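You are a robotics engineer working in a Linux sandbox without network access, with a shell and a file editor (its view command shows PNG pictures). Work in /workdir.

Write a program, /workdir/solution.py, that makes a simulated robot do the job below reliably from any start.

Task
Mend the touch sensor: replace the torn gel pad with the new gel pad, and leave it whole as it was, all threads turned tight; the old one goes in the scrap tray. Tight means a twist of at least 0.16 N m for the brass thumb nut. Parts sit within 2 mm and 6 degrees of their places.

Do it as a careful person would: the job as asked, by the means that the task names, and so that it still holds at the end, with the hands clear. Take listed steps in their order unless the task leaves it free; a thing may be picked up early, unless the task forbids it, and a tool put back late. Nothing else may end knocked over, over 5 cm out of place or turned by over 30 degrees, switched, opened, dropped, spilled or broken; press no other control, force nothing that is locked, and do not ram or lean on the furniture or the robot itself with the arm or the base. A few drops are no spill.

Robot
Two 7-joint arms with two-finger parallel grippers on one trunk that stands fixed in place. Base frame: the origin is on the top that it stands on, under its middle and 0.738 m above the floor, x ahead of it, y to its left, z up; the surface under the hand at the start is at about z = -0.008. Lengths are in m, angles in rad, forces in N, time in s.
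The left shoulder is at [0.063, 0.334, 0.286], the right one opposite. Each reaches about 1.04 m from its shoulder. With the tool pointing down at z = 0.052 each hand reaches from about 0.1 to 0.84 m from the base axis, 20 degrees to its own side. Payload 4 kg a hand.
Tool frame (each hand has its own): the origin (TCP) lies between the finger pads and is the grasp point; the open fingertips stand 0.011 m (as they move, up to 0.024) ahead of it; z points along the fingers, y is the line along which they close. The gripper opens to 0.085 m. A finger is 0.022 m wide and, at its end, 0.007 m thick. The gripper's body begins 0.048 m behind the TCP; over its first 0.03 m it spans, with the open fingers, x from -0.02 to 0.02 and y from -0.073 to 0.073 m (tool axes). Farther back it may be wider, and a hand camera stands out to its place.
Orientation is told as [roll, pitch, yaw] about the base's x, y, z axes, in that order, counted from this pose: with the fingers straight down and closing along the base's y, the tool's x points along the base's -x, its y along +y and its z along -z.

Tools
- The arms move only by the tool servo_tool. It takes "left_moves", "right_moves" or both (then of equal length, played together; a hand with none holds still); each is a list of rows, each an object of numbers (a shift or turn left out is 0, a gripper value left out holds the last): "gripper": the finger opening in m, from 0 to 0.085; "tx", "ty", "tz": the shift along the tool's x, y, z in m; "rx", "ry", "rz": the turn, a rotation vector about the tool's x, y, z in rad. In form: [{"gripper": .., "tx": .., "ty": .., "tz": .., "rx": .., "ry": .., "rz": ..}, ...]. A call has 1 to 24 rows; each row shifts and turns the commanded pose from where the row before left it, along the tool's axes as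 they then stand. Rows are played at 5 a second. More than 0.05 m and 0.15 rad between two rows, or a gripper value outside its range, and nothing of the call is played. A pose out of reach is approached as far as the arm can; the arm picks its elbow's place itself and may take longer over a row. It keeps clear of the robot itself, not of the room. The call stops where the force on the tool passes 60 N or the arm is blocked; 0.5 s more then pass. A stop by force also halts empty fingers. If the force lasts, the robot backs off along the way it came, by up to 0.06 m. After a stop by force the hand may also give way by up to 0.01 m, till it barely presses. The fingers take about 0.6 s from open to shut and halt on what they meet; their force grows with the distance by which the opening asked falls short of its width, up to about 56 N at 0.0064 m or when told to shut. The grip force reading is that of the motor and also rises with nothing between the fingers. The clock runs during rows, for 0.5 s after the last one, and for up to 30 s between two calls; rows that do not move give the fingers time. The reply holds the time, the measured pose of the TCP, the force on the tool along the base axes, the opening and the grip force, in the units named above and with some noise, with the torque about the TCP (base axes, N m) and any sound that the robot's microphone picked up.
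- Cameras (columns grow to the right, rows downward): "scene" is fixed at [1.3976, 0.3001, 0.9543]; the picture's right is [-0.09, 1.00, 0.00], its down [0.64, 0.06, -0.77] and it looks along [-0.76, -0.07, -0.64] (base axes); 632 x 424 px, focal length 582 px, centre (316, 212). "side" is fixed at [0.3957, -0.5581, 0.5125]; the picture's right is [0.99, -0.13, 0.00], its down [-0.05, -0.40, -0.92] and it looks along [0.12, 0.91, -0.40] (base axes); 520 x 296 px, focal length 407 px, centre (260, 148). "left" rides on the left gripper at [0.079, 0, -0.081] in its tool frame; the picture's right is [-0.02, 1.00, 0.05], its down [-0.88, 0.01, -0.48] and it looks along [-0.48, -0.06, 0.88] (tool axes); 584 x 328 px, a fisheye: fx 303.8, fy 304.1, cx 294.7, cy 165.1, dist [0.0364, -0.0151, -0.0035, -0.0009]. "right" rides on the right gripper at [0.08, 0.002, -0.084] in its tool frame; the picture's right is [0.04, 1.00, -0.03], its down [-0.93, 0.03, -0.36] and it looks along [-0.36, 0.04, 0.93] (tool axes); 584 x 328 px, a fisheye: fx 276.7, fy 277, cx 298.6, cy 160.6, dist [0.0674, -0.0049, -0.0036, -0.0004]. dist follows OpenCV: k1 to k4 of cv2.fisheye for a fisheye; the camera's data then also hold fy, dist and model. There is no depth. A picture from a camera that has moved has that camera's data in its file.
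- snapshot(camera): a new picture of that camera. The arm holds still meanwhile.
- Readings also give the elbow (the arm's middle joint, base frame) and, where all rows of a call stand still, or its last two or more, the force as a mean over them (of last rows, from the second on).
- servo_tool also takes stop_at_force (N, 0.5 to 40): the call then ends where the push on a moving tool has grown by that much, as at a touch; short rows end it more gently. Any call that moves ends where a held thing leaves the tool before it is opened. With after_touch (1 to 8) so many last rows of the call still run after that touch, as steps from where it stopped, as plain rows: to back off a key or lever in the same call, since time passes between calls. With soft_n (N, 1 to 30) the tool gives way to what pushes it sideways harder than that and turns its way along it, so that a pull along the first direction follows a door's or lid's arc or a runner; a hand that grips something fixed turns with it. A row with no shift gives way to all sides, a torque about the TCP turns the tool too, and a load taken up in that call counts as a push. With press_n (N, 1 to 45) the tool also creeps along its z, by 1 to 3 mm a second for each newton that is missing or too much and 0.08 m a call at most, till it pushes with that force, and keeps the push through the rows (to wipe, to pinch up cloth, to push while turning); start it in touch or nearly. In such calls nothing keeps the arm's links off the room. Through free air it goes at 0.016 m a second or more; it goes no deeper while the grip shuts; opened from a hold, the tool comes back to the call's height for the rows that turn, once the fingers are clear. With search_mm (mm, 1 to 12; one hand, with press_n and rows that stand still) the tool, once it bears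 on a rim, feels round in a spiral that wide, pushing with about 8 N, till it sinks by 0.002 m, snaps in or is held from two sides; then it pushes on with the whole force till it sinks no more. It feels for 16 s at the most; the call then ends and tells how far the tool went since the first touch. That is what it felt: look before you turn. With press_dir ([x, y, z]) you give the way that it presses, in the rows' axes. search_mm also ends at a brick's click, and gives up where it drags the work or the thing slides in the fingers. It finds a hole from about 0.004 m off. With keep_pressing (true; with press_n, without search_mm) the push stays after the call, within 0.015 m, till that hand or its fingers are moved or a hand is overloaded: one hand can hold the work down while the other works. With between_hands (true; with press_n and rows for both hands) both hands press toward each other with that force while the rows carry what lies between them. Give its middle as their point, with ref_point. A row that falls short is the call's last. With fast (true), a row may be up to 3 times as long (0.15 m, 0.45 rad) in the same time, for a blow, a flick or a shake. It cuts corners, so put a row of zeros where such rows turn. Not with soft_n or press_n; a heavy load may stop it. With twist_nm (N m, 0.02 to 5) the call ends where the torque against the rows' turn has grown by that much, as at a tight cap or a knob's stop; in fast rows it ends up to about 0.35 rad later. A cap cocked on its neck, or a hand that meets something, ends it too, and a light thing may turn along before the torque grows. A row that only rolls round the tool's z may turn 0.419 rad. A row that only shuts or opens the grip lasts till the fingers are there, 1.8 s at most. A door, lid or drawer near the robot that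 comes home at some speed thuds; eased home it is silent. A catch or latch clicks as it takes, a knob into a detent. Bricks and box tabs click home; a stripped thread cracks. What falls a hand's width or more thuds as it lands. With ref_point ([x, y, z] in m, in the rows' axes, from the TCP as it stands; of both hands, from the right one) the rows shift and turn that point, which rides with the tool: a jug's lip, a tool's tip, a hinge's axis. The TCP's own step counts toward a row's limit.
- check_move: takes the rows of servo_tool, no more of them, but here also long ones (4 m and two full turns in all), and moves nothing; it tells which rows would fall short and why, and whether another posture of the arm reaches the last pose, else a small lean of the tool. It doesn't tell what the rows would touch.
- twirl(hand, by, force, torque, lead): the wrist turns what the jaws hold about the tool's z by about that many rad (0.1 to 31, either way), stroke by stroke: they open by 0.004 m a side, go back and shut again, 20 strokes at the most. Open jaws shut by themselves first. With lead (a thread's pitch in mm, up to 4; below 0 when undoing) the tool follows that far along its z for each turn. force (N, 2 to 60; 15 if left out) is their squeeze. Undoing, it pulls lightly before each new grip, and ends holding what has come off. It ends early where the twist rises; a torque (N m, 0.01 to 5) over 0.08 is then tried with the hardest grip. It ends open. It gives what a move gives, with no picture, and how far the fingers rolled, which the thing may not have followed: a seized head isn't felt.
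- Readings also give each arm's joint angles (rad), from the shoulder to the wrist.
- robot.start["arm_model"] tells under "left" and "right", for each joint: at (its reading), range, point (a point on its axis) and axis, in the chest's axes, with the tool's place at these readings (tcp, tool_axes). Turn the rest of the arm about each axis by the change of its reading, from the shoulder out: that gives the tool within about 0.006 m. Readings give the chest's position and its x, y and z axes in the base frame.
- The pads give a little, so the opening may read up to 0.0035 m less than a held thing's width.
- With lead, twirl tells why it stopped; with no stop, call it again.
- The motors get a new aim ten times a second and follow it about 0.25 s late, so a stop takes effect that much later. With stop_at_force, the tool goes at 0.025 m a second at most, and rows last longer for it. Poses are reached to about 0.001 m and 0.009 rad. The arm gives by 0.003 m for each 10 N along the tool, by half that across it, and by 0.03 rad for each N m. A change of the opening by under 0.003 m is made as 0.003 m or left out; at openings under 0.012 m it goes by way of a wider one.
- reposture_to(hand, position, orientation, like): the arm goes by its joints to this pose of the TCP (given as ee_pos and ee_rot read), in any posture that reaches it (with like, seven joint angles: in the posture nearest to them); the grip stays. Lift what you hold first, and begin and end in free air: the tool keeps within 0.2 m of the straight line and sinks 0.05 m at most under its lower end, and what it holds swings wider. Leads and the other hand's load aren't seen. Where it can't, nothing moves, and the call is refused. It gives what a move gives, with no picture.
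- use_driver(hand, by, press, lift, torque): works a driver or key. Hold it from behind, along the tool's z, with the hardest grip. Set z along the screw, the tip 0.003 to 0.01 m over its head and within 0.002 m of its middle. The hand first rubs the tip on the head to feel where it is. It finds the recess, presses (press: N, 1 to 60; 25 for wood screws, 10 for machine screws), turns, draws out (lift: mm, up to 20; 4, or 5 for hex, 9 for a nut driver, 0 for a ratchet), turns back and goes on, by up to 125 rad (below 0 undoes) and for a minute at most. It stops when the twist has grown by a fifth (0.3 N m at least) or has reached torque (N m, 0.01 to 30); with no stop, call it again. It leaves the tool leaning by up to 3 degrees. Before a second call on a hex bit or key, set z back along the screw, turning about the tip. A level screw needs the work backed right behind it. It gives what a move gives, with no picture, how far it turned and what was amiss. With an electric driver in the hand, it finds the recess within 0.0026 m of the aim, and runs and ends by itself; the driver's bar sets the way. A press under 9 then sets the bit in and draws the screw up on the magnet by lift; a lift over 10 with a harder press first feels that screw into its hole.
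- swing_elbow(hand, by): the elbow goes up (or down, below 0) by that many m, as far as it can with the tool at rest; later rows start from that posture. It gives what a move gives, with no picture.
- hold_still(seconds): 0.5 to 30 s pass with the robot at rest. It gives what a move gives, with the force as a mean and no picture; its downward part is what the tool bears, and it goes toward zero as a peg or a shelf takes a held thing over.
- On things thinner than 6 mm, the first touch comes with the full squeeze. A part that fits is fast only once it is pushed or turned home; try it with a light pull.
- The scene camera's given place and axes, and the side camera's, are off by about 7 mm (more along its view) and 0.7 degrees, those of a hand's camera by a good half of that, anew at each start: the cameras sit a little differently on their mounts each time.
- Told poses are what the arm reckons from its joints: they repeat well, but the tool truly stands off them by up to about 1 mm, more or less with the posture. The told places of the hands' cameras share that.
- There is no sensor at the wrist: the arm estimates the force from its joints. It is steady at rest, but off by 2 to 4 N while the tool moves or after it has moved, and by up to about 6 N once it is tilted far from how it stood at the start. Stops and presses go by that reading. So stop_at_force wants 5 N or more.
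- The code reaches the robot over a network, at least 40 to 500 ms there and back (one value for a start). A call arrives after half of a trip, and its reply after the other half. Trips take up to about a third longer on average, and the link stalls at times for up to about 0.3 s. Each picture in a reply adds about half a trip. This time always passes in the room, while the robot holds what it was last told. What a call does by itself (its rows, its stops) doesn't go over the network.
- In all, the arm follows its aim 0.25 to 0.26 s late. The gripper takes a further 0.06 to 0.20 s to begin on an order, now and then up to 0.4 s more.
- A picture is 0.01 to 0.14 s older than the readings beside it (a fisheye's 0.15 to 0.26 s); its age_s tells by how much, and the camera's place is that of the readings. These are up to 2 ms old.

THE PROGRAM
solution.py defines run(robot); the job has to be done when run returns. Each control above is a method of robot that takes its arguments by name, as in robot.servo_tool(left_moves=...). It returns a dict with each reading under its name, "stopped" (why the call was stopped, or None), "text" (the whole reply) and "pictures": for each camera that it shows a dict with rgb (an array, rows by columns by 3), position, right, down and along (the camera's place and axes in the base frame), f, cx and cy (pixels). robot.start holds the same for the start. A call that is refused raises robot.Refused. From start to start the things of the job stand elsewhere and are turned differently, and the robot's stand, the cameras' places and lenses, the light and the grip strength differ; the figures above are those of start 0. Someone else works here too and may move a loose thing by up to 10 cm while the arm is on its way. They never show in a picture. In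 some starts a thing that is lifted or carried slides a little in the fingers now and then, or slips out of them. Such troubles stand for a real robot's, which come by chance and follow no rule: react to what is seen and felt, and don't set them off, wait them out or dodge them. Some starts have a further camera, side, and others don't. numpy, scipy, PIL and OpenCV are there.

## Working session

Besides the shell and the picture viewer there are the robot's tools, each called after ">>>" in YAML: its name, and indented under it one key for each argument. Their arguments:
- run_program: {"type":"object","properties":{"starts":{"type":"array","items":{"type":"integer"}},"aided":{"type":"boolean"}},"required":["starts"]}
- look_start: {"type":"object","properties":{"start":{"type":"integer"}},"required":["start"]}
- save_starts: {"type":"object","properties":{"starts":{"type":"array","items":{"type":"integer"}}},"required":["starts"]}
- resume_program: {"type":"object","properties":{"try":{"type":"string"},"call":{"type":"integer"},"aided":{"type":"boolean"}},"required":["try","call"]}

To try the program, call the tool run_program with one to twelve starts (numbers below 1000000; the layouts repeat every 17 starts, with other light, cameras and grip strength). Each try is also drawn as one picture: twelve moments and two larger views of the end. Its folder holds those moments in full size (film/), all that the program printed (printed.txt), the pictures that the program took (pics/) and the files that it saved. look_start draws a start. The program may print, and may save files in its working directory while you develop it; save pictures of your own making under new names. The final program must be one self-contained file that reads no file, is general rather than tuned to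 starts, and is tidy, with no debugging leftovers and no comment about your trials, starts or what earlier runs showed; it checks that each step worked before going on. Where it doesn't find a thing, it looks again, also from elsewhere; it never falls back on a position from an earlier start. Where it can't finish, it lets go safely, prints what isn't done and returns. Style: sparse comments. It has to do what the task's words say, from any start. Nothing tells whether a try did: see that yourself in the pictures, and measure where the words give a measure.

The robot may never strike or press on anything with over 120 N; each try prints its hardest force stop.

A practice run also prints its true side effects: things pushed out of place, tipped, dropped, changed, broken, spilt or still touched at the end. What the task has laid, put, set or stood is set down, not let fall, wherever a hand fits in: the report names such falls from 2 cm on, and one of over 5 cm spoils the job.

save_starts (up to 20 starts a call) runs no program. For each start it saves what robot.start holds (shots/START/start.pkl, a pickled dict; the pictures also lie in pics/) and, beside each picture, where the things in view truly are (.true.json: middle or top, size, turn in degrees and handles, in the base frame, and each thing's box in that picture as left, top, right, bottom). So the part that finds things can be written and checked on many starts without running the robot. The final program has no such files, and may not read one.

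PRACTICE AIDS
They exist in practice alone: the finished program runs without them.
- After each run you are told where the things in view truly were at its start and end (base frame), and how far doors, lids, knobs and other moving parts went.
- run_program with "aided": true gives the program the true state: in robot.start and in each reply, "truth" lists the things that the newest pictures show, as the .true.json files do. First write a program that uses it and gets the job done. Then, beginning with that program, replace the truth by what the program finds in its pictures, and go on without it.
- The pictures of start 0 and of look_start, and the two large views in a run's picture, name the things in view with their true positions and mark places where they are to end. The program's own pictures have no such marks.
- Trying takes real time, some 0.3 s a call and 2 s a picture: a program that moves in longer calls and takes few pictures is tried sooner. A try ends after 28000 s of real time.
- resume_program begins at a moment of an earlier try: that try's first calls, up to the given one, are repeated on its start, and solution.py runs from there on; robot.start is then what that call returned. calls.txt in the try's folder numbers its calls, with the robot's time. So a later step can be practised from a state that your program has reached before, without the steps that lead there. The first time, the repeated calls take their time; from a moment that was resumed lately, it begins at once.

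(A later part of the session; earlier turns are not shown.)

```bash
cd /workdir; cat src/f_arm.py src/g_bench.py
```

```text
# ---------------------------------------------------------------- the arms

def rows_along(poses):
    steps = [inv(A) @ B for A, B in zip(poses, poses[1:])]
    return [dict(zip(("tx", "ty", "tz", "rx", "ry", "rz"), map(float, [*S[:3, 3], *turn_of(S)]))) for S in steps]


class Arm:
    WRIST = np.array([0, 0, -0.31])
    UPPER_ARM, FOREARM = 0.42, 0.314
    BEHIND_HAND = np.vstack([lattice(box(0.03, 0.035, -0.11, -0.065, x=0.085), 0.015),
                             lattice(box(0.048, 0.048, -0.25, -0.1), 0.04),
                             lattice(box(0.065, 0.065, -0.37, -0.25), 0.05)])

    def __init__(self, robot, hand):
        self.robot, self.hand = robot, hand
        model = robot.start["arm_model"][hand]
        self.shoulder = np.add(robot.start["chest position"], [*model["point"][0][:2], model["point"][1][2]])
        self.sense = np.sign(model["axis"][0][2])
        self.read(robot.start)
        self.forget_aim()
        self.mount = inv(self.pose) @ View(robot.start["pictures"][hand]).told
        self.fix = np.eye(4)
        self.stowed = False

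    def read(self, reply):
        keys = "ee_pos", "ee_rot", "finger_gap", "grasp_force", "joint angles", "elbow"
        position, angles, self.gap, self.squeeze, self.joints, self.elbow = (reply[f"{self.hand}_{k}"] for k in keys)
        self.pose = frame(position, Rotation.from_euler("xyz", angles).as_rotvec()) @ FINGERS_DOWN
        self.stopped, self.text = reply["stopped"] or "", reply["text"]

    def forget_aim(self):
        self.aim, self.readings = self.pose, 1

    def bearing(self, point):
        return np.arctan2(*(point - self.shoulder)[1::-1])

    def twist(self, pose):
        """The wrist's roll, from the middle of its range."""
        return wrap(yaw_of(pose) - self.bearing(apply(pose, self.WRIST)) - np.pi)

    def strain(self, pose):
        """How awkward a pose is: twisted, leaning, far, near, or with a straight wrist. Infinite if out of reach."""
        wrist, twist = apply(pose, self.WRIST) - self.shoulder, abs(self.twist(pose))
        span, radius = norm(wrist), norm(wrist[:2])
        if not 0.26 < span < 0.71 or radius < 0.17 or twist > 2.4:
            return np.inf
        forearm = np.arcsin(wrist[2] / span) - np.arccos(
            (self.FOREARM ** 2 + span ** 2 - self.UPPER_ARM ** 2) / (2 * self.FOREARM * span))
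        bend = forearm - np.arctan2(pose[2, 2], pose[:2, 2] @ wrist[:2] / radius)
        if bend < 0.1:
            return np.inf
        return 0.5 * twist ** 2 + 3 * abs(lean_of(pose)) + 30 * max(0, span - 0.66) + 8 * max(0, 0.4 - bend)

    def tangled(self):
        return abs(self.joints[4]) > 1.6 or self.joints[5] < 0

    def raise_elbow(self, slack=0.3):
        wrist = apply(self.pose, self.WRIST) - self.shoulder
        upright, plane = np.cross(wrist, UP), np.cross(wrist, self.elbow - self.shoulder)
        if upright @ plane < np.cos(slack) * norm(upright) * norm(plane):
            before = self.pose
            self.read(self.robot.swing_elbow(hand=self.hand, by=0.3))
            note(norm((before - self.pose)[:3, 3]) > 0.002 and ("   elbow moved the tool", (before - self.pose)[:3, 3]))
            self.forget_aim()

    def sweep(self, start, end):
        """Poses from start to end that wind the wrist the right way and keep off the arm's own base."""
        roll = self.sense * self.joints[6]
        a, b = ([*(apply(T, self.WRIST) - self.shoulder), self.twist(T), lean_of(T)] for T in (start, end))
        a[3] = roll + wrap(a[3] - roll)
        count = min(16, int(max(apart(start, end) / 0.039, abs(b[3] - a[3]) / 0.25)) + 1)
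        nearest, poses = min(0.3, norm(a[:2]), norm(b[:2])), []
        for x, y, z, twist, lean in np.linspace(a, b, count + 1)[1:-1]:
            out = max(1, nearest / np.hypot(x, y))
            wrist = self.shoulder + [x * out, y * out, z]
            poses.append(tool(wrist, self.bearing(wrist) + np.pi + twist, lean) @ frame(-self.WRIST))
        return [start, *poses, end]

    def can_follow(self, poses):
        try:
            reply = self.robot.check_move(**{f"{self.hand}_moves": rows_along([self.aim, *poses])})
        except self.robot.Refused:
            return False
        note("short" in reply["text"] and ("   check", reply["text"][:150], poses[-1][:3, 3]))
        return "short" not in reply["text"]

    def servo(self, rows, **options):
        self.read(self.robot.servo_tool(**{f"{self.hand}_moves": rows}, **options))
        if self.stopped:
            self.forget_aim()

    def move(self, *goals, gap=None, step=0.04, rest=0, touch=None):
        """Go through the goals. With touch (N), tell whether something was met on the way."""
        path = [self.aim]
        for goal in goals:
            start, change = path[-1], inv(path[-1]) @ goal
            count = int(np.ceil(max(norm(change[:3, 3]) / step, norm(turn_of(change)) / 0.135, 0.1)))
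            path += [between(start, goal, (k + 1) / count) for k in range(count)]
        path += path[-1:] * rest
        for first in range(1, len(path), 24):
            piece = path[first:first + 24]
            rows = rows_along([self.aim, *piece])
            if gap is not None:
                rows[0]["gripper"] = float(gap)
            self.servo(rows, **({"stop_at_force": touch} if touch else {}))
            if touch and "force" in self.stopped:
                return True
            miss = inv(piece[-1]) @ self.pose
            if self.stopped or norm(miss[:3, 3]) > 4 * MM or norm(turn_of(miss)) > 0.028:
                self.forget_aim()
                note("   miss", miss[:3, 3], turn_of(miss), self.text[-300:])
                raise Trouble(self.stopped or "the arm fell short")
            # Rows add to the commanded pose, which the readings only scatter around.
            self.readings += 1
            self.aim = between(piece[-1], self.pose, 1 / min(self.readings, 12))
        return False

    def touch_down(self, goal, expected, step=2 * MM):
        """Sink toward the goal until something bears the tool; a stop above the expected height must repeat."""
        for _ in range(4):
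            before = self.pose[2, 3]
            if not self.move(goal, step=step, touch=7):
                return False
            note("   touch at", round((self.pose[2, 3] - expected) / MM, 1), (self.pose - goal)[:2, 3] / MM)
            if self.pose[2, 3] < expected + MM or self.pose[2, 3] > before - MM:
                break
        return True

    def press(self, force, **options):
        self.servo([{"tz": 0.0}] * 8, press_n=force, **options)
        note("   press", force, options, self.pose[:3, 3], self.stopped, self.text.split("chest axes")[-1][60:])
        self.forget_aim()

    def grip(self, gap):
        self.servo([{"gripper": float(np.clip(gap, 0, 0.085))}, {"tz": 0.0}, {"tz": 0.0}])

    def twirl(self, **options):
        self.read(self.robot.twirl(hand=self.hand, **options))
        note("   twirl", options, self.pose[:3, 3], self.gap, self.stopped, self.text.split("fingers rolled")[-1][:8])
        self.forget_aim()

    def reposture(self, radius, height, lean):
        """Untwist the arm, with the wrist at that radius and height and at its present bearing."""
        bearing = self.bearing(apply(self.pose, self.WRIST))
        wrist = apply(level(self.shoulder * [1, 1, 0], bearing), (radius, 0, height))
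        pose = tool(wrist, bearing + np.pi, lean) @ frame(-self.WRIST)
        if self.pose[2, 3] < 0.4:
            self.move(at_height(self.aim, 0.42))
        self.read(self.robot.reposture_to(
            hand=self.hand, position=pose[:3, 3].tolist(),
            orientation=Rotation.from_matrix((pose @ FINGERS_DOWN)[:3, :3]).as_euler("xyz").tolist(),
            like=[float(self.sense * bearing), 0.2, 0.0, 1.2, 0.0, 1.2, 0.0]))
        note("   reposture", self.hand, self.joints, self.stopped)
        self.forget_aim()

    def stow(self):
        if not self.stowed:
            self.reposture(0.2, 0.9, 1.2)
            self.stowed = True

    def unstow(self):
        self.reposture(0.38, 0.73, 0.2)
        self.stowed = False

    def view(self):
        return View(self.robot.snapshot(camera=self.hand)["pictures"][self.hand], self)


# ---------------------------------------------------------------- the bench: what is where, and ways across it

class Bench:
    def __init__(self, robot):
        self.robot = robot
        self.arms = [Arm(robot, "left"), Arm(robot, "right")]
        self.arm = self.table = self.tray = self.held = self.in_hand = None
        self.base, self.hood = Part("base", "base"), Part("dust hood", "hood")
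        self.nuts = [Part("first thumb nut", "nut"), Part("second thumb nut", "nut")]
        self.plate, self.ring = Part("clamp plate", "plate"), Part("light ring", "ring")
        self.torn, self.new = Part("torn gel pad", "pad"), Part("new gel pad", "pad")
        self.parts = [self.base, self.hood, *self.nuts, self.plate, self.ring, self.torn, self.new]
        self.sights = []

    @property
    def ground(self):
        return self.base.pose[2, 3]

    def solids(self, without=None):
        found = [solid for part in self.parts if part.pose is not None and part not in (without, self.held)
                 for solid in part.solids()]
        return found + (tray_solids(*self.tray) if self.tray else [])

    def hand_points(self, poses, gap):
        points = np.vstack([Arm.BEHIND_HAND, *(lattice(b, 0.012) for b in hand_boxes(gap))])
        return np.vstack([apply(T, points) for T in poses])

    def hazard(self, points):
        return self.table.hazard(points) if self.table else np.full(len(points), TALLEST)

    def route(self, goal, gap):
        """Up, across and down to the goal, as low as is clear."""
        start = self.arm.aim
        if apart(start, goal) < 0.006 and norm(turn_of(inv(start) @ goal)) < 0.1:
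            return [at_height(start, max(start[2, 3], goal[2, 3])), goal]
        way = self.arm.sweep(at_height(start, 0), at_height(goal, 0))
        points = self.hand_points(way, max(gap, self.arm.gap))
        if self.held:
            load = np.vstack([lattice(b, 0.015) for b in self.held.boxes])
            points = np.vstack([points, *(apply(T @ self.in_hand, load) for T in way)])
        below = np.maximum(tops(points, grown(self.solids(), (0.015, 0.015, 0))), self.hazard(points))
        height = max((np.maximum(below, 0.01) - points[:, 2]).max() + 0.025, min(start[2, 3], goal[2, 3]))
        heights = np.linspace(max(height, start[2, 3]), max(height, goal[2, 3]), len(way))
        return [*(raised(T, z) for T, z in zip(way, heights)), goal]

    def risk(self, pose, gap):
        points = self.hand_points([pose], gap)
        return max(0, (self.hazard(points) - points[:, 2]).max())

    def attainable(self, poses, gap, without=None, margin=0.0):
        """Those of the tool poses that the hand can get to, the ones clear of anything unknown first."""
        solids, clear = grown(self.solids(without), (3 * MM, 3 * MM, 0)), []
        for pose in itertools.islice((T for T in poses if np.isfinite(self.arm.strain(T))), 120):
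            low = raised(pose, -margin)
            points, risk = self.hand_points([low], gap), self.risk(low, gap)
            if (points[:, 2] > tops(points, solids) - 0.5 * MM).all() and not (margin and risk):
                clear.append((np.ceil(risk / 0.015), pose))
        for risk, pose in sorted(clear, key=lambda item: item[0])[:30]:
            if self.arm.can_follow(self.route(pose, gap)):
                note(risk > 0 and ("   risk", risk))
                yield pose

    def go(self, goal, gap=None):
        arm = self.arm
        way = self.route(goal, gap or arm.gap)[:-1]
        while len(way) > 2 and abs(arm.twist(goal) - arm.twist(arm.aim)) + 4 * apart(goal, arm.aim) > 1:
            arm.move(*way[:8], gap=gap)
            arm.raise_elbow()
            way = way[8:] or way[-1:]
        risk = self.risk(goal, gap or arm.gap)
        arm.move(*way, raised(goal, min(risk, way[-1][2, 3] - goal[2, 3])), gap=gap, rest=2)
        if risk and arm.move(goal, rest=2, touch=10):
            raise Trouble("something is in the hand's way")

    def look(self, point, distance, twist, lean=0.35, aside=0.0):
        """A picture of a place from about that distance and side, or None."""
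        arm = self.arm
        gap = None if self.held else 0.085
        if arm.tangled() and not self.held:
            arm.unstow()
        back = frame(-apply(arm.mount, np.array([aside, -0.12, 1]) * distance))
        poses = [raised(tool(point, arm.bearing(point) + np.pi + twist + turn, lean + nod) @ back, higher)
                 for higher, nod, turn in itertools.product((0, 0.06, 0.13), (0, 0.25, -0.35, -0.7), (0, -0.5, 0.5))]
        for pose in itertools.islice(self.attainable(poses, gap or arm.gap, margin=0.02), 3):
            try:
                self.go(pose, gap)
                return arm.view()
            except Trouble:
                if self.held:
                    raise
        return None

    def looks(self, point, distance, *angles):
        return filter(None, (self.look(point, distance, *np.atleast_1d(angle)) for angle in angles))

    # ------------------------------------------------------------ the sensor

    def place_of(self, part):
        side = 2 * self.nuts.index(part) - 1 if part.kind == "nut" else 0
        return side * STUD_X, 0, DRAWINGS[part.kind].get("seat", 0)

    def add_sights(self, views):
        shown = [self.hood] if self.seated(self.hood) else [self.plate, *self.nuts]
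        for view, part in itertools.product(views, [self.base, *shown]):
            others = [] if part is self.hood else grown(self.solids(part), (0, 0, -MM))
            self.sights.append((view, part, self.place_of(part), others))

    def set_sensor(self, pose, scale):
        for part in self.parts:
            built_in = part is not self.new and part.pose is part.seat
            part.resize(scale)
            part.seat = pose @ frame(np.array(self.place_of(part)) * scale * MM)
            if built_in:
                part.pose = part.seat

    def seated(self, part):
        return part.pose is part.seat

    def fit_sensor(self, free, reaches):
        pose = fit(self.sights, self.base.pose, free, reaches)
        self.set_sensor(pose, self.base.scale)
        scores = [agreement(view, part, part.seat, others) for view, part, _, others in self.sights]
        note("sensor", pose[:3, 3], np.degrees(yaw_of(pose)), self.base.scale, self.arm.fix[:3, 3], turn_of(self.arm.fix), np.round(scores, 2))
        return np.mean(scores)

    def rough_places(self):
        yield from hood_places([View(p) for p in self.robot.start["pictures"].values()])[:2]
        for arm in self.arms:
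            arm.stow()
        cameras = self.robot.start["pictures"]
        yield from hood_places([View(self.robot.snapshot(camera=c)["pictures"][c]) for c in cameras])[:3]

    def use(self, arm):
        for other in self.arms:
            if other is not arm:
                other.stow()
        if arm is not self.arm or arm.stowed:
            arm.unstow()
        self.arm = arm

    def find_sensor(self):
        """Find the closed sensor from high up; gives the pictures."""
        for place in self.rough_places():
            self.use(min(self.arms, key=lambda arm: abs(norm((place - arm.shoulder)[:2]) - 0.45)))
            views = list(self.looks(place, 0.37, 0, (-1.1, 0.35, 0.25), (1.1, 0.35, 0.25)))
            for view in views:
                outline_seen = footprint(view, "orange", 0.043, 0.093, (0.095, 0.055), (0.145, 0.095))
                if outline_seen is None:
                    continue
                self.arm.fix[:], self.sights = np.eye(4), []
                self.set_sensor(at_height(outline_seen[0], -0.005), outline_seen[1][0] / 0.119)
                self.add_sights([view])
                self.fit_sensor(FLAT + (2,) + SCALE, (10, 6, 4))
                self.sights = []
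                self.add_sights(views)
                if self.fit_sensor(FLAT + (2,) + SCALE + MOUNT, (16, 12, 8, 5, 3, 2, 2)) > 0.6:
                    return views
        raise Trouble("the sensor was not found")

    def touch_table(self):
        """The table's height where the shut fingers meet it."""
        arm = self.arm
        spots = [(cost, spot @ tool(UP * (tip_reach(0) + 0.03), 0)) for cost, spot in self.free_spots(self.nuts[0])]
        poses = [T for _, T in sorted(spots, key=lambda item: item[0] + arm.strain(item[1]))]
        for pose in itertools.islice(self.attainable(poses, 0, margin=0.035), 0, 12, 4):
            self.go(pose, 0.0)
            arm.move(raised(pose, -0.024), step=0.005, touch=10)
            touched = arm.touch_down(raised(pose, -0.038), -1, step=MM)
            height = arm.pose[2, 3] - tip_reach(0)
            note("table", height, self.ground)
            if touched and abs(height - self.ground) < 5 * MM:
                return height
        raise Trouble("the table was not felt where it was seen")

    def measure_studs(self):
        first = len(self.sights)
        self.add_sights(self.looks(self.plate.pose[:3, 3], 0.17, (-1.2, 0), (0, 0), (1.2, 0)))
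        self.fit_sensor(FLAT + SCALE + MOUNT, (4, 3, 2, 2))
        self.sights = [sight for sight in self.sights[first:] if sight[1] is not self.base]
        if not self.sights or self.fit_sensor(FLAT, (3, 2, 2)) < 0.5:
            raise Trouble("the clamp plate and its nuts were not seen under the hood")

    def survey(self):
        """Pictures from several sides and a touch fix the sensor's pose and size, and the camera's mount."""
        views = self.find_sensor()
        self.spot_tray(views)
        self.table = Table(views, self.base.pose, self.solids())
        self.add_sights(self.looks(apply(self.hood.pose, (0, 0, 0.02)), 0.22,
                                   (1.3, -0.1), (0, 0.35, 0.5), (0, 0.35, -0.5), (-1.3, -0.1)))
        self.fit_sensor(FLAT + (2,) + SCALE + MOUNT, (8, 5, 3, 2, 2))
        self.set_sensor(at_height(self.base.pose, self.touch_table()), self.base.scale)
        self.fit_sensor(FLAT + SCALE + MOUNT, (5, 3, 2, 2))
        self.find(self.new, self.base.pose[:3, 3], views)
        if not self.spot_tray(views):
            self.find_tray()
        views += self.looks(self.tray[0][:3, 3], 0.45, 0.9, -0.6)
        self.table = Table(views, self.base.pose, self.solids())
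        note(dump(self, views))

    # ------------------------------------------------------------ loose things

    def free_spots(self, part):
        table = self.table
        standing = [np.zeros(3), *(arm.shoulder * [1, 1, 0] for arm in self.arms)]
        solids = self.solids(part) + (grown(self.new.solids(), 0.03) if part is self.hood else [])
        free = table.mask & (tops(table.grid, grown(solids, table.CELL)) < -0.5)
        for foot in standing:
            free &= norm(table.grid - foot) > 0.1
        room = ndimage.distance_transform_edt(free) * table.CELL
        # The top certainly spans what stands on it.
        known = np.vstack([standing, *(apply(T, corners(b)) for T, b in self.solids())])
        span = cv2.convexHull(np.float32(known[:, :2]))
        centres = table.grid[::3, ::3][room[::3, ::3] > 0.025]
        beyond = np.array([max(0, -cv2.pointPolygonTest(span, tuple(map(float, c[:2])), True)) for c in centres])
        reach = norm((centres - self.arm.shoulder)[:, :2])
        costs = (4 * norm(centres - self.base.pose[:3, 3]) + 10 * beyond
                 + 12 * np.maximum(0, 0.1 - table.read(table.inside, centres))
                 + 30 * np.maximum(0, abs(reach - 0.46) - 0.14))
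        rim, spots = lattice(box(*part.size[:2] / 2, 0, 0), 0.015), []
        for yaw in yaw_of(self.base.pose) + np.arange(8) * np.pi / 4:
            margin = table.read(room, centres[:, None] + apply(level((0, 0, 0), yaw), rim)).min(1)
            total = costs + 100 * np.maximum(0, 0.032 - margin) + 100 * (margin < 0.015)
            spots += [(total[k], level(centres[k], yaw)) for k in np.argsort(total)[:16:2] if total[k] < 100]
        return spots

    def scan(self, centre, distance):
        """Pictures of a place from several sides, then of the table around it."""
        yield from self.looks(centre, distance, 0, 1.2)
        yield from self.looks(centre, 0.45, -1.2, 0)
        for bearing in np.arange(6) * np.pi / 3:
            point = apply(level(centre, bearing), (0.27, 0, 0))
            if self.table.read(self.table.outside, point[None])[0] < 0.08:
                yield from self.looks(point, 0.4, 0)

    def spot_tray(self, views):
        for view in views:
            tray = footprint(view, "yellow", self.ground + 0.004, self.ground + 0.026, (0.11, 0.08), (0.19, 0.14))
            if tray:
                self.tray = tray
                note("tray", tray[0][:3, 3], np.degrees(yaw_of(tray[0])), tray[1])
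                return True
        return False

    def find_tray(self):
        if not self.spot_tray(self.scan((self.tray[0] if self.tray else self.base.pose)[:3, 3], 0.36)):
            raise Trouble("the scrap tray was not found")
        return self.tray[0][:3, 3]

    def sightings(self, view, part, centre):
        """Poses in which the part may be lying in this picture, the likeliest first."""
        others = self.solids(part)
        deck = apply(self.base.pose, (0, 0.02, 0))
        deck[2] = tops(deck[None], others)[0]
        yaws = np.linspace(0, np.pi, 1 if part.kind == "nut" else 30, endpoint=False)
        found = []
        for middle, radius in (([*centre[:2], self.ground], 0.75 * view.eye[2]), (deck, 0.06)):
            for pose in search(view, part, [level(middle, yaw) for yaw in yaws], radius, others):
                if self.could_lie(part, pose, others):
                    pose = fit_part([view], part, pose, others, reaches=(5, 3, 2))
                    found.append((agreement(view, part, pose, others), pose))
        found.sort(key=lambda item: -item[0])
        note("   sightings", [(round(s, 2), T[:3, 3]) for s, T in found[:4]])
        return [pose for score, pose in found if score > 0.5]

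    def could_lie(self, part, pose, others):
        """Amid bare table, and not inside anything else."""
        middle, face = apply(pose, part.size * UP / 2), apply(pose, part.face)
        around = middle + np.array(circle(norm(part.size[:2]) / 2 / MM + 22, 0))[:, :3] * MM
        on_table = self.table.read(self.table.outside, around) < 0.004
        return on_table.mean() > 0.4 and (tops(face, others) < face[:, 2] + 0.003).all()

    def confirm(self, part, pose):
        """Take a close look from two sides, and keep the pose if the part is there."""
        others, views = self.solids(part), []
        for view in self.looks(apply(pose, part.size * UP / 2), 0.2, (-0.7, 0.05), (0.7, 0.05)):
            views.append(view)
            pose = fit_part(views, part, pose, others, free=FREE, reaches=(8, 5, 3, 2, 2))
            scores = [agreement(v, part, pose, others) for v in views]
            note("   confirm", part.name, pose[:3, 3], np.degrees([yaw_of(pose), tilt_of(pose)]), np.round(scores, 2))
            if min(scores) < 0.5 or not self.right_one(view, part, pose):
                return False
        if not views:
            return False
        if tilt_of(pose) < 0.07:
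            pose = level(pose[:3, 3], yaw_of(pose))
            if abs(pose[2, 3] - self.ground) < 2.5 * MM:
                pose = fit_part(views, part, at_height(pose, self.ground), others)
        part.pose = pose
        return True

    def right_one(self, view, part, pose):
        if part.kind == "pad" and shows_tear(view, part, pose) != (part is self.torn):
            return False
        return looks_like(view, part, pose, self.solids(part))

    def find(self, part, centre, views=()):
        part.pose, tried = None, []
        for view in itertools.chain(views, self.scan(centre, 0.3)):
            fresh = (T for T in self.sightings(view, part, centre) if sum(apart(T, t) < 0.015 for t in tried) < 2)
            for pose in itertools.islice(fresh, 2):
                if self.confirm(part, pose):
                    return
                tried.append(pose)
        raise Lost(f"the {part.name} was not found")
```

```bash
cd /workdir; cat src/h_job.py
```

```text
# ---------------------------------------------------------------- the repair

class Repair(Bench):
    PLAY = 0.014
    TIGHT = 0.3

    def grasps(self, part):
        """Tool poses that take the part where it lies, the handiest first."""
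        yaws = np.linspace(0, 2 * np.pi, 12 if part.kind == "nut" else 2, endpoint=False)
        leans = [0] if part.kind == "nut" and self.on_stud(part) else (0, 0.2, -0.2, 0.4, -0.4, 0.6)
        poses = [part.pose @ tool(UP * max(part.tips, part.tips - 2 * MM + 0.012 * abs(np.sin(lean))), yaw, lean)
                 @ frame(-UP * tip_reach(part.width)) for yaw in yaws for lean in leans]
        if self.seated(part):
            poses = [raised(T, 2 * MM * (abs(lean_of(T)) > 0.1)) for T in poses]
        return sorted(poses, key=self.arm.strain)

    def on_stud(self, nut):
        return apart(nut.pose, nut.seat) < 2.5 * MM and tilt_of(nut.pose) < 0.3

    def ranked(self, goals, grasp):
        """Tool poses for (cost, pose) goals of a part in that grasp, with their cost, the best first."""
        poses = [(cost + self.arm.strain(goal @ grasp), goal @ grasp) for cost, goal in goals]
        return sorted(poses, key=lambda item: item[0])

    def destination(self, part, goals, grasp):
        poses = (pose for _, pose in self.ranked(goals, grasp))
        return next(self.attainable(poses, part.width + self.PLAY, part), None)

    def plan(self, part, goals):
        """A grasp that serves both where the part lies and at one of the goals, or None."""
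        back = inv(part.pose)
        poses = sorted(self.grasps(part), key=lambda T: self.arm.strain(T) + self.ranked(goals, back @ T)[0][0])
        for pose in itertools.islice(self.attainable(poses, part.width + self.PLAY, part), 8):
            if self.destination(part, goals, back @ pose) is not None:
                return pose
        return None

    # ------------------------------------------------------------ goals

    def tray_spots(self, part):
        pose, size = self.tray
        return [(20 * abs(x), pose @ level((x, 0, 0), yaw))
                for x in (0, -size[0] / 6, size[0] / 6) for yaw in np.arange(12) * np.pi / 6]

    def seats(self, part):
        turns = np.linspace(0, 2 * np.pi, 12 if part.kind == "nut" else 2, endpoint=False)
        as_it_was = part.kind not in ("nut", "pad")
        return [(turn * as_it_was, part.seat @ level((0, 0, 0), turn)) for turn in turns]

    def set_aside(self, part):
        return part.pose[2, 3] < self.ground + 0.03 and apart(part.pose, self.base.pose) > 0.05

    def in_tray(self, part):
        pose, size = self.tray
        points = apply(inv(pose) @ part.pose, part.hull)
        return (np.abs(points[:, :2]) < size / 2).all() and points[:, 2].min() < 0.006

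    # ------------------------------------------------------------ handling

    def locate(self, part):
        """Look at the part from just above where it should be, and search for it if it is not there."""
        gap, others = min(0.085, part.width + 0.03), self.solids(part)
        centre = part.pose[:3, 3]
        above = None if part.strayed else next(self.attainable((raised(T, 0.06) for T in self.grasps(part)), gap), None)
        found = False
        if above is not None:
            self.go(above, gap)
            view = self.arm.view()
            on_sensor = apart(part.pose, part.seat) < 0.01
            free = FLAT if not on_sensor else (2,) if part.kind == "nut" else FREE
            poses = [fit_part([view], part, part.pose, others, free=free, reaches=reaches)
                     for reaches in ((3, 2, 2), (8, 5, 3, 2), (16, 10, 5, 3, 2))]
            scores = [agreement(view, part, pose, others) - 0.03 * k for k, pose in enumerate(poses)]
            pose = poses[np.argmax(scores)]
            found = max(scores) > 0.6 and self.right_one(view, part, pose)
            note("locate", part.name, np.round(scores, 2), found, pose[:3, 3], (inv(part.pose) @ pose)[:3, 3] / MM, np.degrees(turn_of(inv(part.pose) @ pose)))
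            if found:
                part.pose = pose
        if not found:
            self.find(part, centre)
        part.strayed = False
        if self.at_seat(part):
            part.pose = part.seat

    def at_seat(self, part):
        off = inv(part.seat) @ part.pose
        askew = 0 if part.kind == "nut" else abs(wrap(yaw_of(off), np.pi))
        return norm(off[:2, 3]) < 1.5 * MM and abs(off[2, 3]) < 1.5 * MM and max(askew, tilt_of(off)) < 0.06

    def holds(self, part):
        return self.arm.squeeze > 8 and abs(self.arm.gap - part.width) < 3 * MM

    def pick(self, part, grasp):
        arm, gap = self.arm, part.width + self.PLAY
        screwed = part.kind == "nut" and self.on_stud(part)
        if screwed:
            grasp = self.over_stud(part, yaw_of(grasp), 5.5 * MM)
        self.go(raised(grasp, 0.04), gap)
        if arm.touch_down(grasp, grasp[2, 3], step=5 * MM) and arm.pose[2, 3] > grasp[2, 3] + 2 * MM:
            raise Trouble("something is in the fingers' way")
        if screwed:
            self.unscrew(part)
            grasp = part.pose @ tool(UP * (part.tips + tip_reach(part.width)), 0)
        else:
            arm.grip(part.width - 0.011)
        note("   grip", arm.gap, arm.squeeze, part.width, (inv(grasp) @ arm.pose)[:3, 3] / MM, "twist", round(arm.twist(grasp), 2), round(lean_of(grasp), 2))
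        if not self.holds(part):
            raise Trouble("the fingers missed it")
        self.in_hand = inv(grasp) @ part.pose
        if not screwed:
            self.in_hand[[0, 2], 3] = (inv(arm.pose) @ part.pose)[[0, 2], 3]
        self.held = part

    def lift(self):
        on_sensor = apart(self.held.pose, self.base.pose) < 0.06
        self.arm.move(raised(self.arm.aim, 0.03), step=2.5 * MM if on_sensor else 0.01)

    def carry(self, goals, hover):
        """Take the held part to above the best of the goals; gives the tool's pose at the goal."""
        pose = self.destination(self.held, goals, inv(self.in_hand))
        if pose is None:
            raise Trouble("its place is out of reach")
        self.go(raised(pose, hover))
        return pose

    def release(self, height=None):
        part, arm = self.held, self.arm
        pose = arm.pose @ self.in_hand
        part.pose = level([*pose[:2, 3], pose[2, 3] if height is None else height], yaw_of(pose))
        self.held = None
        arm.grip(part.width + self.PLAY)
        arm.move(raised(arm.aim, 0.03), step=0.01)

    def set_down(self, pose):
        if not self.arm.touch_down(raised(pose, -0.012), pose[2, 3]):
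            raise Trouble("nothing bears it there")
        self.release((pose @ self.in_hand)[2, 3])

    def put_aside(self, part):
        self.lift()
        self.set_down(self.carry(self.free_spots(part), 0.025))

    def put_in_tray(self, part):
        self.lift()
        for _ in range(3):
            self.find_tray()
            pose = self.carry(self.tray_spots(part), 0.04)
            if tray_shown(self.arm.view(), *self.tray, grown(part.solids(self.arm.pose @ self.in_hand), 0.005)):
                return self.set_down(pose)
        raise Trouble("the tray is not under it")

    def fit_in_hand(self, start):
        view, part, others = self.arm.view(), self.held, self.solids()
        poses = [fit_part([view], part, self.arm.pose @ start, others, free=FREE, reaches=reaches)
                 for reaches in ((3, 2, 2), (8, 5, 3, 2), (20, 12, 6, 3, 2))]
        scores = [agreement(view, part, pose, others) - 0.04 * k for k, pose in enumerate(poses)]
        best = poses[np.argmax(scores)]
        index = outline(view, part, best, others)[0]
        before, after = (view.project(apply(T, part.points[index])) for T in (self.arm.pose @ start, best))
        moved = norm(after - before).mean() if max(scores) > 0.45 else np.inf
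        note("   in hand", np.round(scores, 2), round(moved, 2), (inv(self.arm.pose) @ best - start)[:3, 3] / MM, np.degrees(turn_of(inv(self.arm.pose @ start) @ best)))
        return inv(self.arm.pose) @ best, moved

    def put_on_seat(self, part):
        arm = self.arm
        seen, moved = self.fit_in_hand(self.in_hand)
        if moved > 8:
            self.release()
            raise Trouble("it lay badly in the fingers")
        self.lift()
        clear = (DRAWINGS["nut"]["seat"] + 15 if part is self.hood else STUD_TOP) * part.scale * MM - part.seat_height
        pose = self.carry(self.seats(part), clear + 0.015)
        if not self.holds(part) or self.fit_in_hand(seen)[1] > 2.5:
            raise Trouble("it slid in the fingers")
        rest = {"hood": 0.011, "nut": clear - 2.5 * MM}.get(part.kind, 0)
        arm.touch_down(raised(pose, -0.005), pose[2, 3] + rest, step=1.5 * MM)
        if arm.pose[2, 3] > pose[2, 3] + rest + 1.5 * MM:
            arm.press(12, search_mm=3)
        if arm.pose[2, 3] > pose[2, 3] + rest + 1.5 * MM:
            raise Trouble("it did not go on")
        if part is self.hood:
            for force in (20, 34, 45):
                arm.press(force)
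                if "snap" in arm.text:
                    break
        if part.kind == "nut":
            self.screw_on(part)
        else:
            self.release(part.seat[2, 3])

    # ------------------------------------------------------------ the nuts

    def over_stud(self, nut, yaw, tips):
        """The tool's pose with the fingertips that high over the plate, where they pass over the gel."""
        return tool(nut.seat[:3, 3] + UP * (tips + tip_reach(nut.width)), yaw)

    def unscrew(self, nut):
        arm = self.arm
        nut.tight = False
        for k in range(8):
            arm.twirl(by=-31.0, lead=-1.0, force=30 if k < 3 else 60)
            if "come off" in arm.stopped:
                return arm.grip(nut.width - 0.011)
            if "nothing" in arm.stopped:
                break
            arm.move(self.over_stud(nut, yaw_of(arm.pose), 5.5 * MM), gap=nut.width + 0.01)
        raise Trouble("it did not come off its stud")

    def screw_on(self, nut):
        arm = self.arm
        self.held, nut.pose = None, raised(nut.seat, 0)
        for k in range(8):
            arm.twirl(by=31.0 if k else 5.0, lead=1.0, torque=self.TIGHT)
            nut.tight = "twist" in arm.stopped
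            if arm.stopped:
                break
            arm.move(self.over_stud(nut, yaw_of(arm.pose), 8 * MM))
        arm.grip(nut.width + self.PLAY)
        arm.move(raised(arm.aim, 0.03), step=0.01)

    # ------------------------------------------------------------ the steps

    def free_hand(self):
        """Set down whatever is still held, and rise."""
        arm, part = self.arm, self.held
        if part and arm.squeeze > 8:
            try:
                return self.put_aside(part)
            except Trouble as trouble:
                print(f"{part.name}: {trouble}")
            if self.held and arm.squeeze > 8:
                arm.touch_down(at_height(arm.aim, self.ground), -1, step=3 * MM)
                self.release()
        if self.held:
            part.pose, part.strayed, self.held = at_height(arm.pose @ self.in_hand, self.ground), True, None
        arm.grip(arm.gap + self.PLAY)
        arm.move(raised(arm.aim, 0.04), step=0.01)

    def bring(self, part, goals, put, done):
        """Look at the part and move it, until it is seen to be where it belongs."""
        note("=== bring", part.name, put.__name__)
        for _ in range(9):
            try:
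                self.locate(part)
                if done(part):
                    return
                grasp, way = self.plan(part, goals(part)), put
                if grasp is None:
                    grasp, way = self.plan(part, self.free_spots(part)), self.put_aside
                if grasp is None:
                    raise Lost(f"the {part.name} cannot be grasped where it lies")
                self.pick(part, grasp)
                way(part)
            except (Trouble, self.robot.Refused) as trouble:
                print(f"{part.name}: {trouble}")
                self.free_hand()
        raise Lost(f"the {part.name} could not be brought to its place")

    def take_off(self, part):
        self.bring(part, self.free_spots, self.put_aside, self.set_aside)
        if part is self.hood:
            self.measure_studs()

    def scrap(self, part):
        self.bring(part, self.tray_spots, self.put_in_tray, self.in_tray)

    def install(self, part):
        self.bring(part, self.seats, self.put_on_seat, lambda p: self.seated(p) and (p.tight or p.kind != "nut"))


def run(robot):
    job = Repair(robot)
    covers = [job.hood, *job.nuts, job.plate, job.ring]
    steps = ([("take off", job.take_off, part) for part in covers] + [("scrap", job.scrap, job.torn)]
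             + [("fit", job.install, part) for part in (job.new, *covers[::-1])])
    try:
        job.survey()
        while steps:
            _, step, part = steps[0]
            step(part)
            steps.pop(0)
        print("The sensor is mended, and the torn pad is in the scrap tray.")
    except (Lost, Trouble, robot.Refused) as reason:
        print(f"Stopped: {reason}.")
        print("Not done: " + ", ".join(f"{verb} the {part.name}" for verb, _, part in steps) + ".")
    try:
        if job.table:
            job.free_hand()
    except (Trouble, robot.Refused) as reason:
        print(f"The hand could not be drawn back: {reason}.")
```

```bash
cd /workdir; cat dev/util.py dev/tail.py dev/build.py dev/ed.py dev/calls.py dev/m3.py; ls; ls runs* | head -60
```

```text
import json,glob,sys,os,pickle,time
import numpy as np
from PIL import Image
np.set_printoptions(precision=4,suppress=True,linewidth=200)
for f in sorted(glob.glob('/workdir/src/*.py')): exec(compile(open(f).read(),f,'exec'))
def loadpic(f):
    p=json.load(open(f[:-4]+'.json')); p['rgb']=np.array(Image.open(f).convert('RGB')); return p
def tile(ims,n,out='/tmp/a.png'):
    h=max(i.shape[0] for i in ims); w=max(i.shape[1] for i in ims)
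    W=np.zeros((h*((len(ims)+n-1)//n),w*n,3),np.uint8)
    for k,i in enumerate(ims):
        if i.ndim==2: i=np.dstack([i]*3)
        W[h*(k//n):h*(k//n)+i.shape[0],w*(k%n):w*(k%n)+i.shape[1]]=np.clip(i,0,255)
    Image.fromarray(W).save(out)
def draw(view,items,zoom=2,crop=None):
    im=cv2.resize(view.rgb.astype(np.uint8),None,fx=zoom,fy=zoom,interpolation=cv2.INTER_CUBIC); allp=[]
    for part,pose,others in items:
        i,px,n=outline(view,part,pose,others); allp.append(px)
        for p in px: cv2.circle(im,tuple(np.round(((p+0.5)*zoom-0.5)*16).astype(int)),12,(255,0,255),-1,cv2.LINE_AA,4)
    if crop:
        c=(view.project(items[0][1][:3,3])*zoom).astype(int)
        x=int(np.clip(c[0]-crop//2,0,im.shape[1]-crop)); y=int(np.clip(c[1]-crop//2,0,max(0,im.shape[0]-crop))); im=im[y:y+crop,x:x+crop]
    return im
class FakeArm:
    def __init__(s,start,hand):
        s.fix=np.eye(4); s.gap=0.085
        T=frame(start[hand+'_ee_pos'],Rotation.from_euler('xyz',start[hand+'_ee_rot']).as_rotvec())@FINGERS_DOWN
        s.mount=inv(T)@View(start['pictures'][hand]).told
    def view(s,f,gap=0.085):
        p=loadpic(f); s.pose=View(p).told@inv(s.mount); s.gap=gap; v=View(p,s); v.tool=s.pose; return v
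def truth(s):
    T={}
    for f in glob.glob(f'/workdir/shots/{s%17}/pics/*.true.json'):
        for t in json.load(open(f))['things']:
            if 'centre' in t: T[t['name']]=t
    return T

QUIET=[False]
def note(*a):
    if len(a)==1 and not isinstance(a[0],str):
        if not a[0]: return
        a=a[0]
    if not QUIET[0]: print(" ".join(("%.4f"%x if isinstance(x,float) else str(x)) for x in a).replace("np.float64","").replace("array","").replace("\n"," | "))
def dump(*a): pass
class End(Exception): pass
def unpack(d):
    d=dict(d); d['pictures']={c:{**p,'rgb':cv2.imdecode(np.frombuffer(p['png'],np.uint8),1)} for c,p in d['pictures'].items()}; return d
class Replay:
    class Refused(Exception): pass
    def __init__(s,run,stop=10**9):
        s.calls=pickle.load(open(f'/workdir/runs/{run}/rec.pkl','rb')); s.start=unpack(s.calls[0][2]); s.n=0; s.stop=stop
    def __getattr__(s,name):
        def call(**k):
            s.n+=1
            if s.n>=len(s.calls) or s.n>s.stop or s.calls[s.n][0]!=name: raise End(f'{s.n} {name}')
            return unpack(s.calls[s.n][2])
        return call
def recorded(run):
    """job (nothing done yet), {call: view}, truth"""
    r=Replay(run); job=Repair(r); views={}; T={}
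    for n,(name,k,d) in enumerate(r.calls):
        for t in d.get('truth') or []:
            if 'centre' in t: T.setdefault(t['name'],t)
        if name=='snapshot' and k['camera'] in('left','right'):
            job.arm=job.arms[k['camera']=='right']; v=views[n]=View(unpack(d)['pictures'][k['camera']],job.arm); v.tool=job.arm.pose; v.gap=job.arm.gap; v.truth=[t for t in d.get('truth') or [] if 'centre' in t]
        elif 'left_ee_pos' in d:
            for a in job.arms: a.read(d)
    return job,views,T
def replay(run,stop=10**9,quiet=True):
    """re-run the present program on a recording; gives the job"""
    jobs=[]; old=Repair.__init__
    def init(s,r): old(s,r); jobs.append(s)
    Repair.__init__=init; QUIET[0]=quiet
    try: globals()['run'](Replay(run,stop))
    except End as e: print('replay ended',e)
    Repair.__init__=old; QUIET[0]=False
    return jobs[0]


# ---- development harness
import time as _time, pickle as _pickle, traceback as _tb, builtins as _bi
np.set_printoptions(precision=4, suppress=True, linewidth=250)
_T0 = _time.time(); _LIMIT = 3300; _LOG = []; _REC = [None]
def note(*a):
    if len(a) == 1 and not isinstance(a[0], str):
        if not a[0]: return
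        a = a[0]
    r = _REC[0]
    _LOG.append((f"[{r.n:3d} {r.t:6.1f}] " if r else "") + " ".join(("%.4f" % x if isinstance(x, float) else str(x)) for x in a).replace("\n", " | ").replace("np.float64", "").replace("array", ""))
def print(*a):
    note("!!", *a); _bi.print(*a)
def dump(job, views):
    g = job.table.grid; acc = np.zeros((*g.shape[:2], 3)); n = np.zeros(g.shape[:2])
    for v in views:
        s = v.sees(g); acc += colours_at(v, v.project(g)) * s[..., None]; n += s
    im = acc / np.maximum(n, 1)[..., None]; im[job.table.mask, 2] += 80
    cv2.imwrite("table.png", np.uint8(np.clip(im, 0, 255))[::-1, :, ::-1])
class _Rec:
    def __init__(s, robot):
        s.r, s.n, s.t, s.calls = robot, 0, 0.0, []
        s.start, s.Refused = robot.start, robot.Refused
        s.keep("start", {}, robot.start)
    def keep(s, name, k, d):
        d = dict(d); d["pictures"] = {c: {**{a: b for a, b in p.items() if a != "rgb"}, "png": cv2.imencode(".png", np.asarray(p["rgb"], np.uint8))[1].tobytes()} for c, p in (d.get("pictures") or {}).items()}
        s.calls.append((name, k, d))
    def __getattr__(s, name):
        def call(**k):
            if _time.time() - _T0 > _LIMIT: raise RuntimeError("out of time")
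            d = getattr(s.r, name)(**k); s.n += 1; s.t = d.get("t", s.t); s.keep(name, k, d)
            if "heard" in d.get("text", ""): note("   HEARD", d["text"].split("heard")[-1][:40])
            return d
        return call
_run = run
def run(robot):
    r = _REC[0] = _Rec(robot)
    try: _run(r)
    except Exception: print(_tb.format_exc()[-900:])
    _bi.print("wall", round(_time.time() - _T0))
    open("log.txt", "w").write("\n".join(_LOG) + "\n"); _pickle.dump(r.calls, open("rec.pkl", "wb"))
import glob,sys,re
s=''.join(open(f).read() for f in sorted(glob.glob('/workdir/src/*.py')))
if 'final' in sys.argv:
    s=''.join(l for l in s.splitlines(True) if not l.lstrip().startswith('note('))
else:
    s+=open('/workdir/dev/tail.py').read()
    for f in sys.argv[1:]: s+=open(f).read()
compile(s,'solution.py','exec')
open('/workdir/solution.py','w').write(s); print(len(s.splitlines()),'lines')
class F:
    def __init__(s,n): s.p='/workdir/src/'+n; s.s=open(s.p).read()
    def r(s,a,b):
        assert s.s.count(a)==1,(s.s.count(a),a); s.s=s.s.replace(a,b); s.w(); return s
    def cut(s,a,b,new=''):
        i=s.s.index(a); j=s.s.index(b,i+1); old=s.s[i:j]; s.s=s.s[:i]+new+s.s[j:]; s.w(); return old
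    def w(s): open(s.p,'w').write(s.s)
from util import *
r=Replay(sys.argv[1])
for n in range(int(sys.argv[2]),min(len(r.calls),int(sys.argv[3])+1)):
    name,k,d=r.calls[n]; h=k.get('hand') or ('left' if 'left_moves' in k else 'right')
    kk={a:(len(b) if 'moves' in a else b) for a,b in k.items()}
    ex=[l[:200] for l in d['text'].split('\n') if not l.startswith(('left_','right_','chest','t:','left joints','right joints','every row'))]
    if name=='check_move' and not ex: continue
    print(n,name,kk,*[d.get(f'{h}_{x}') for x in ('ee_pos','ee_rot','contact_force','finger_gap','grasp_force')+(('joint angles',) if len(sys.argv)>4 else ()) if f'{h}_{x}' in d],ex if name!='snapshot' else [(t['name'],t['centre'],t['yaw'],t['tilt']) for t in d.get('truth') or [] if 'centre' in t and t['name'] not in('leaflet','scrap tray')])
from util import *
import re
from scipy.optimize import least_squares
D=[]
for s in (0, 2, 4, 7, 8, 9, 10, 11, 12, 15, 16):
    L=open(f'../runs/009_start{s}/log.txt').read().split('\n'); T=truth(s)
    n=[int(l[1:4]) for l in L if 'height error' in l][0]; z=[float(l.split('table')[1]) for l in L if '] table' in l][0]
    old=Repair.find
    def stop(*a): raise End('')
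    Repair.find=stop; job=replay(f'009_start{s}',n); Repair.find=old
    M=[]
    for v,p,pl,o in job.sights:
        i,f,nn,w=match_edges(v,p,p.pose,2,o); k=w>0.2
        P=p.points[i[k]]/p.scale/MM+pl; zz=np.round(P[:,2],1); g=np.select([zz==8,zz==11,zz==96.5,zz==47.5],[0,1,2,3])
        M.append((v,P,p.normals[i[k]],g,f[k],nn[k]))
    D.append((s,job,M,z,T['dust hood'],job.arm.fix.copy()))
def res1(d,x,G):
    s,job,M,z,h,fix=d; job.arm.fix[:]=fix@frame(x[4:7]*MM,x[7:10]*MM); sc=job.base.scale+x[3]*MM
    S=at_height(job.base.pose,z)@level((x[0]*MM,x[1]*MM,0),x[2]*MM); out=[]
    for v,P,N,g,f,nn in M:
        Q=P+np.column_stack([N[:,0]*G[g,0],N[:,1]*G[g,1],G[g,2]])+(g==1)[:,None]*np.sign(P)*[G[4,0],G[4,1],0]
        out.append(((v.project(apply(S,Q*sc*MM))-f)*nn).sum(1))
    return np.concatenate(out+[[(sc-h['size'][0]/.1188)*50]])
X=np.zeros((len(D),10)); G=np.zeros(15)
for it in range(4):
    H=np.eye(15+X.size)*1e-3; b=np.zeros(15+X.size)
    for k,d in enumerate(D):
        r=res1(d,X[k],G.reshape(5,3)); J=np.column_stack([(res1(d,X[k],(G+e*.01).reshape(5,3))-r)/.01 for e in np.eye(15)]+[(res1(d,X[k]+e*.01,G.reshape(5,3))-r)/.01 for e in np.eye(10)])
        w=1/(1+(r/.5)**2); idx=np.r_[0:15,15+10*k:25+10*k]; H[np.ix_(idx,idx)]+=(J.T*w)@J; b[idx]+=(J.T*w)@r
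        if it==3: print(d[0],np.median(abs(r)).round(3),X[k].round(1),round(d[1].base.scale+X[k,3]*MM-d[4]['size'][0]/.1188,4))
    dx=-np.linalg.solve(H,b); G+=dx[:15]; X+=dx[15:].reshape(X.shape)
print(G.reshape(5,3).round(2))
dev
pics
runs
shots
solution.py
src
start0
002_start1
003_start1
004_start1
005_start15
005_start2
007_start1
008_start0
008_start11
008_start2
009_start0
009_start10
009_start11
009_start12
009_start15
009_start16
009_start2
009_start3
009_start4
009_start7
009_start8
009_start9
010_start1
010_start11
010_start15
010_start2
010_start3
010_start9
```

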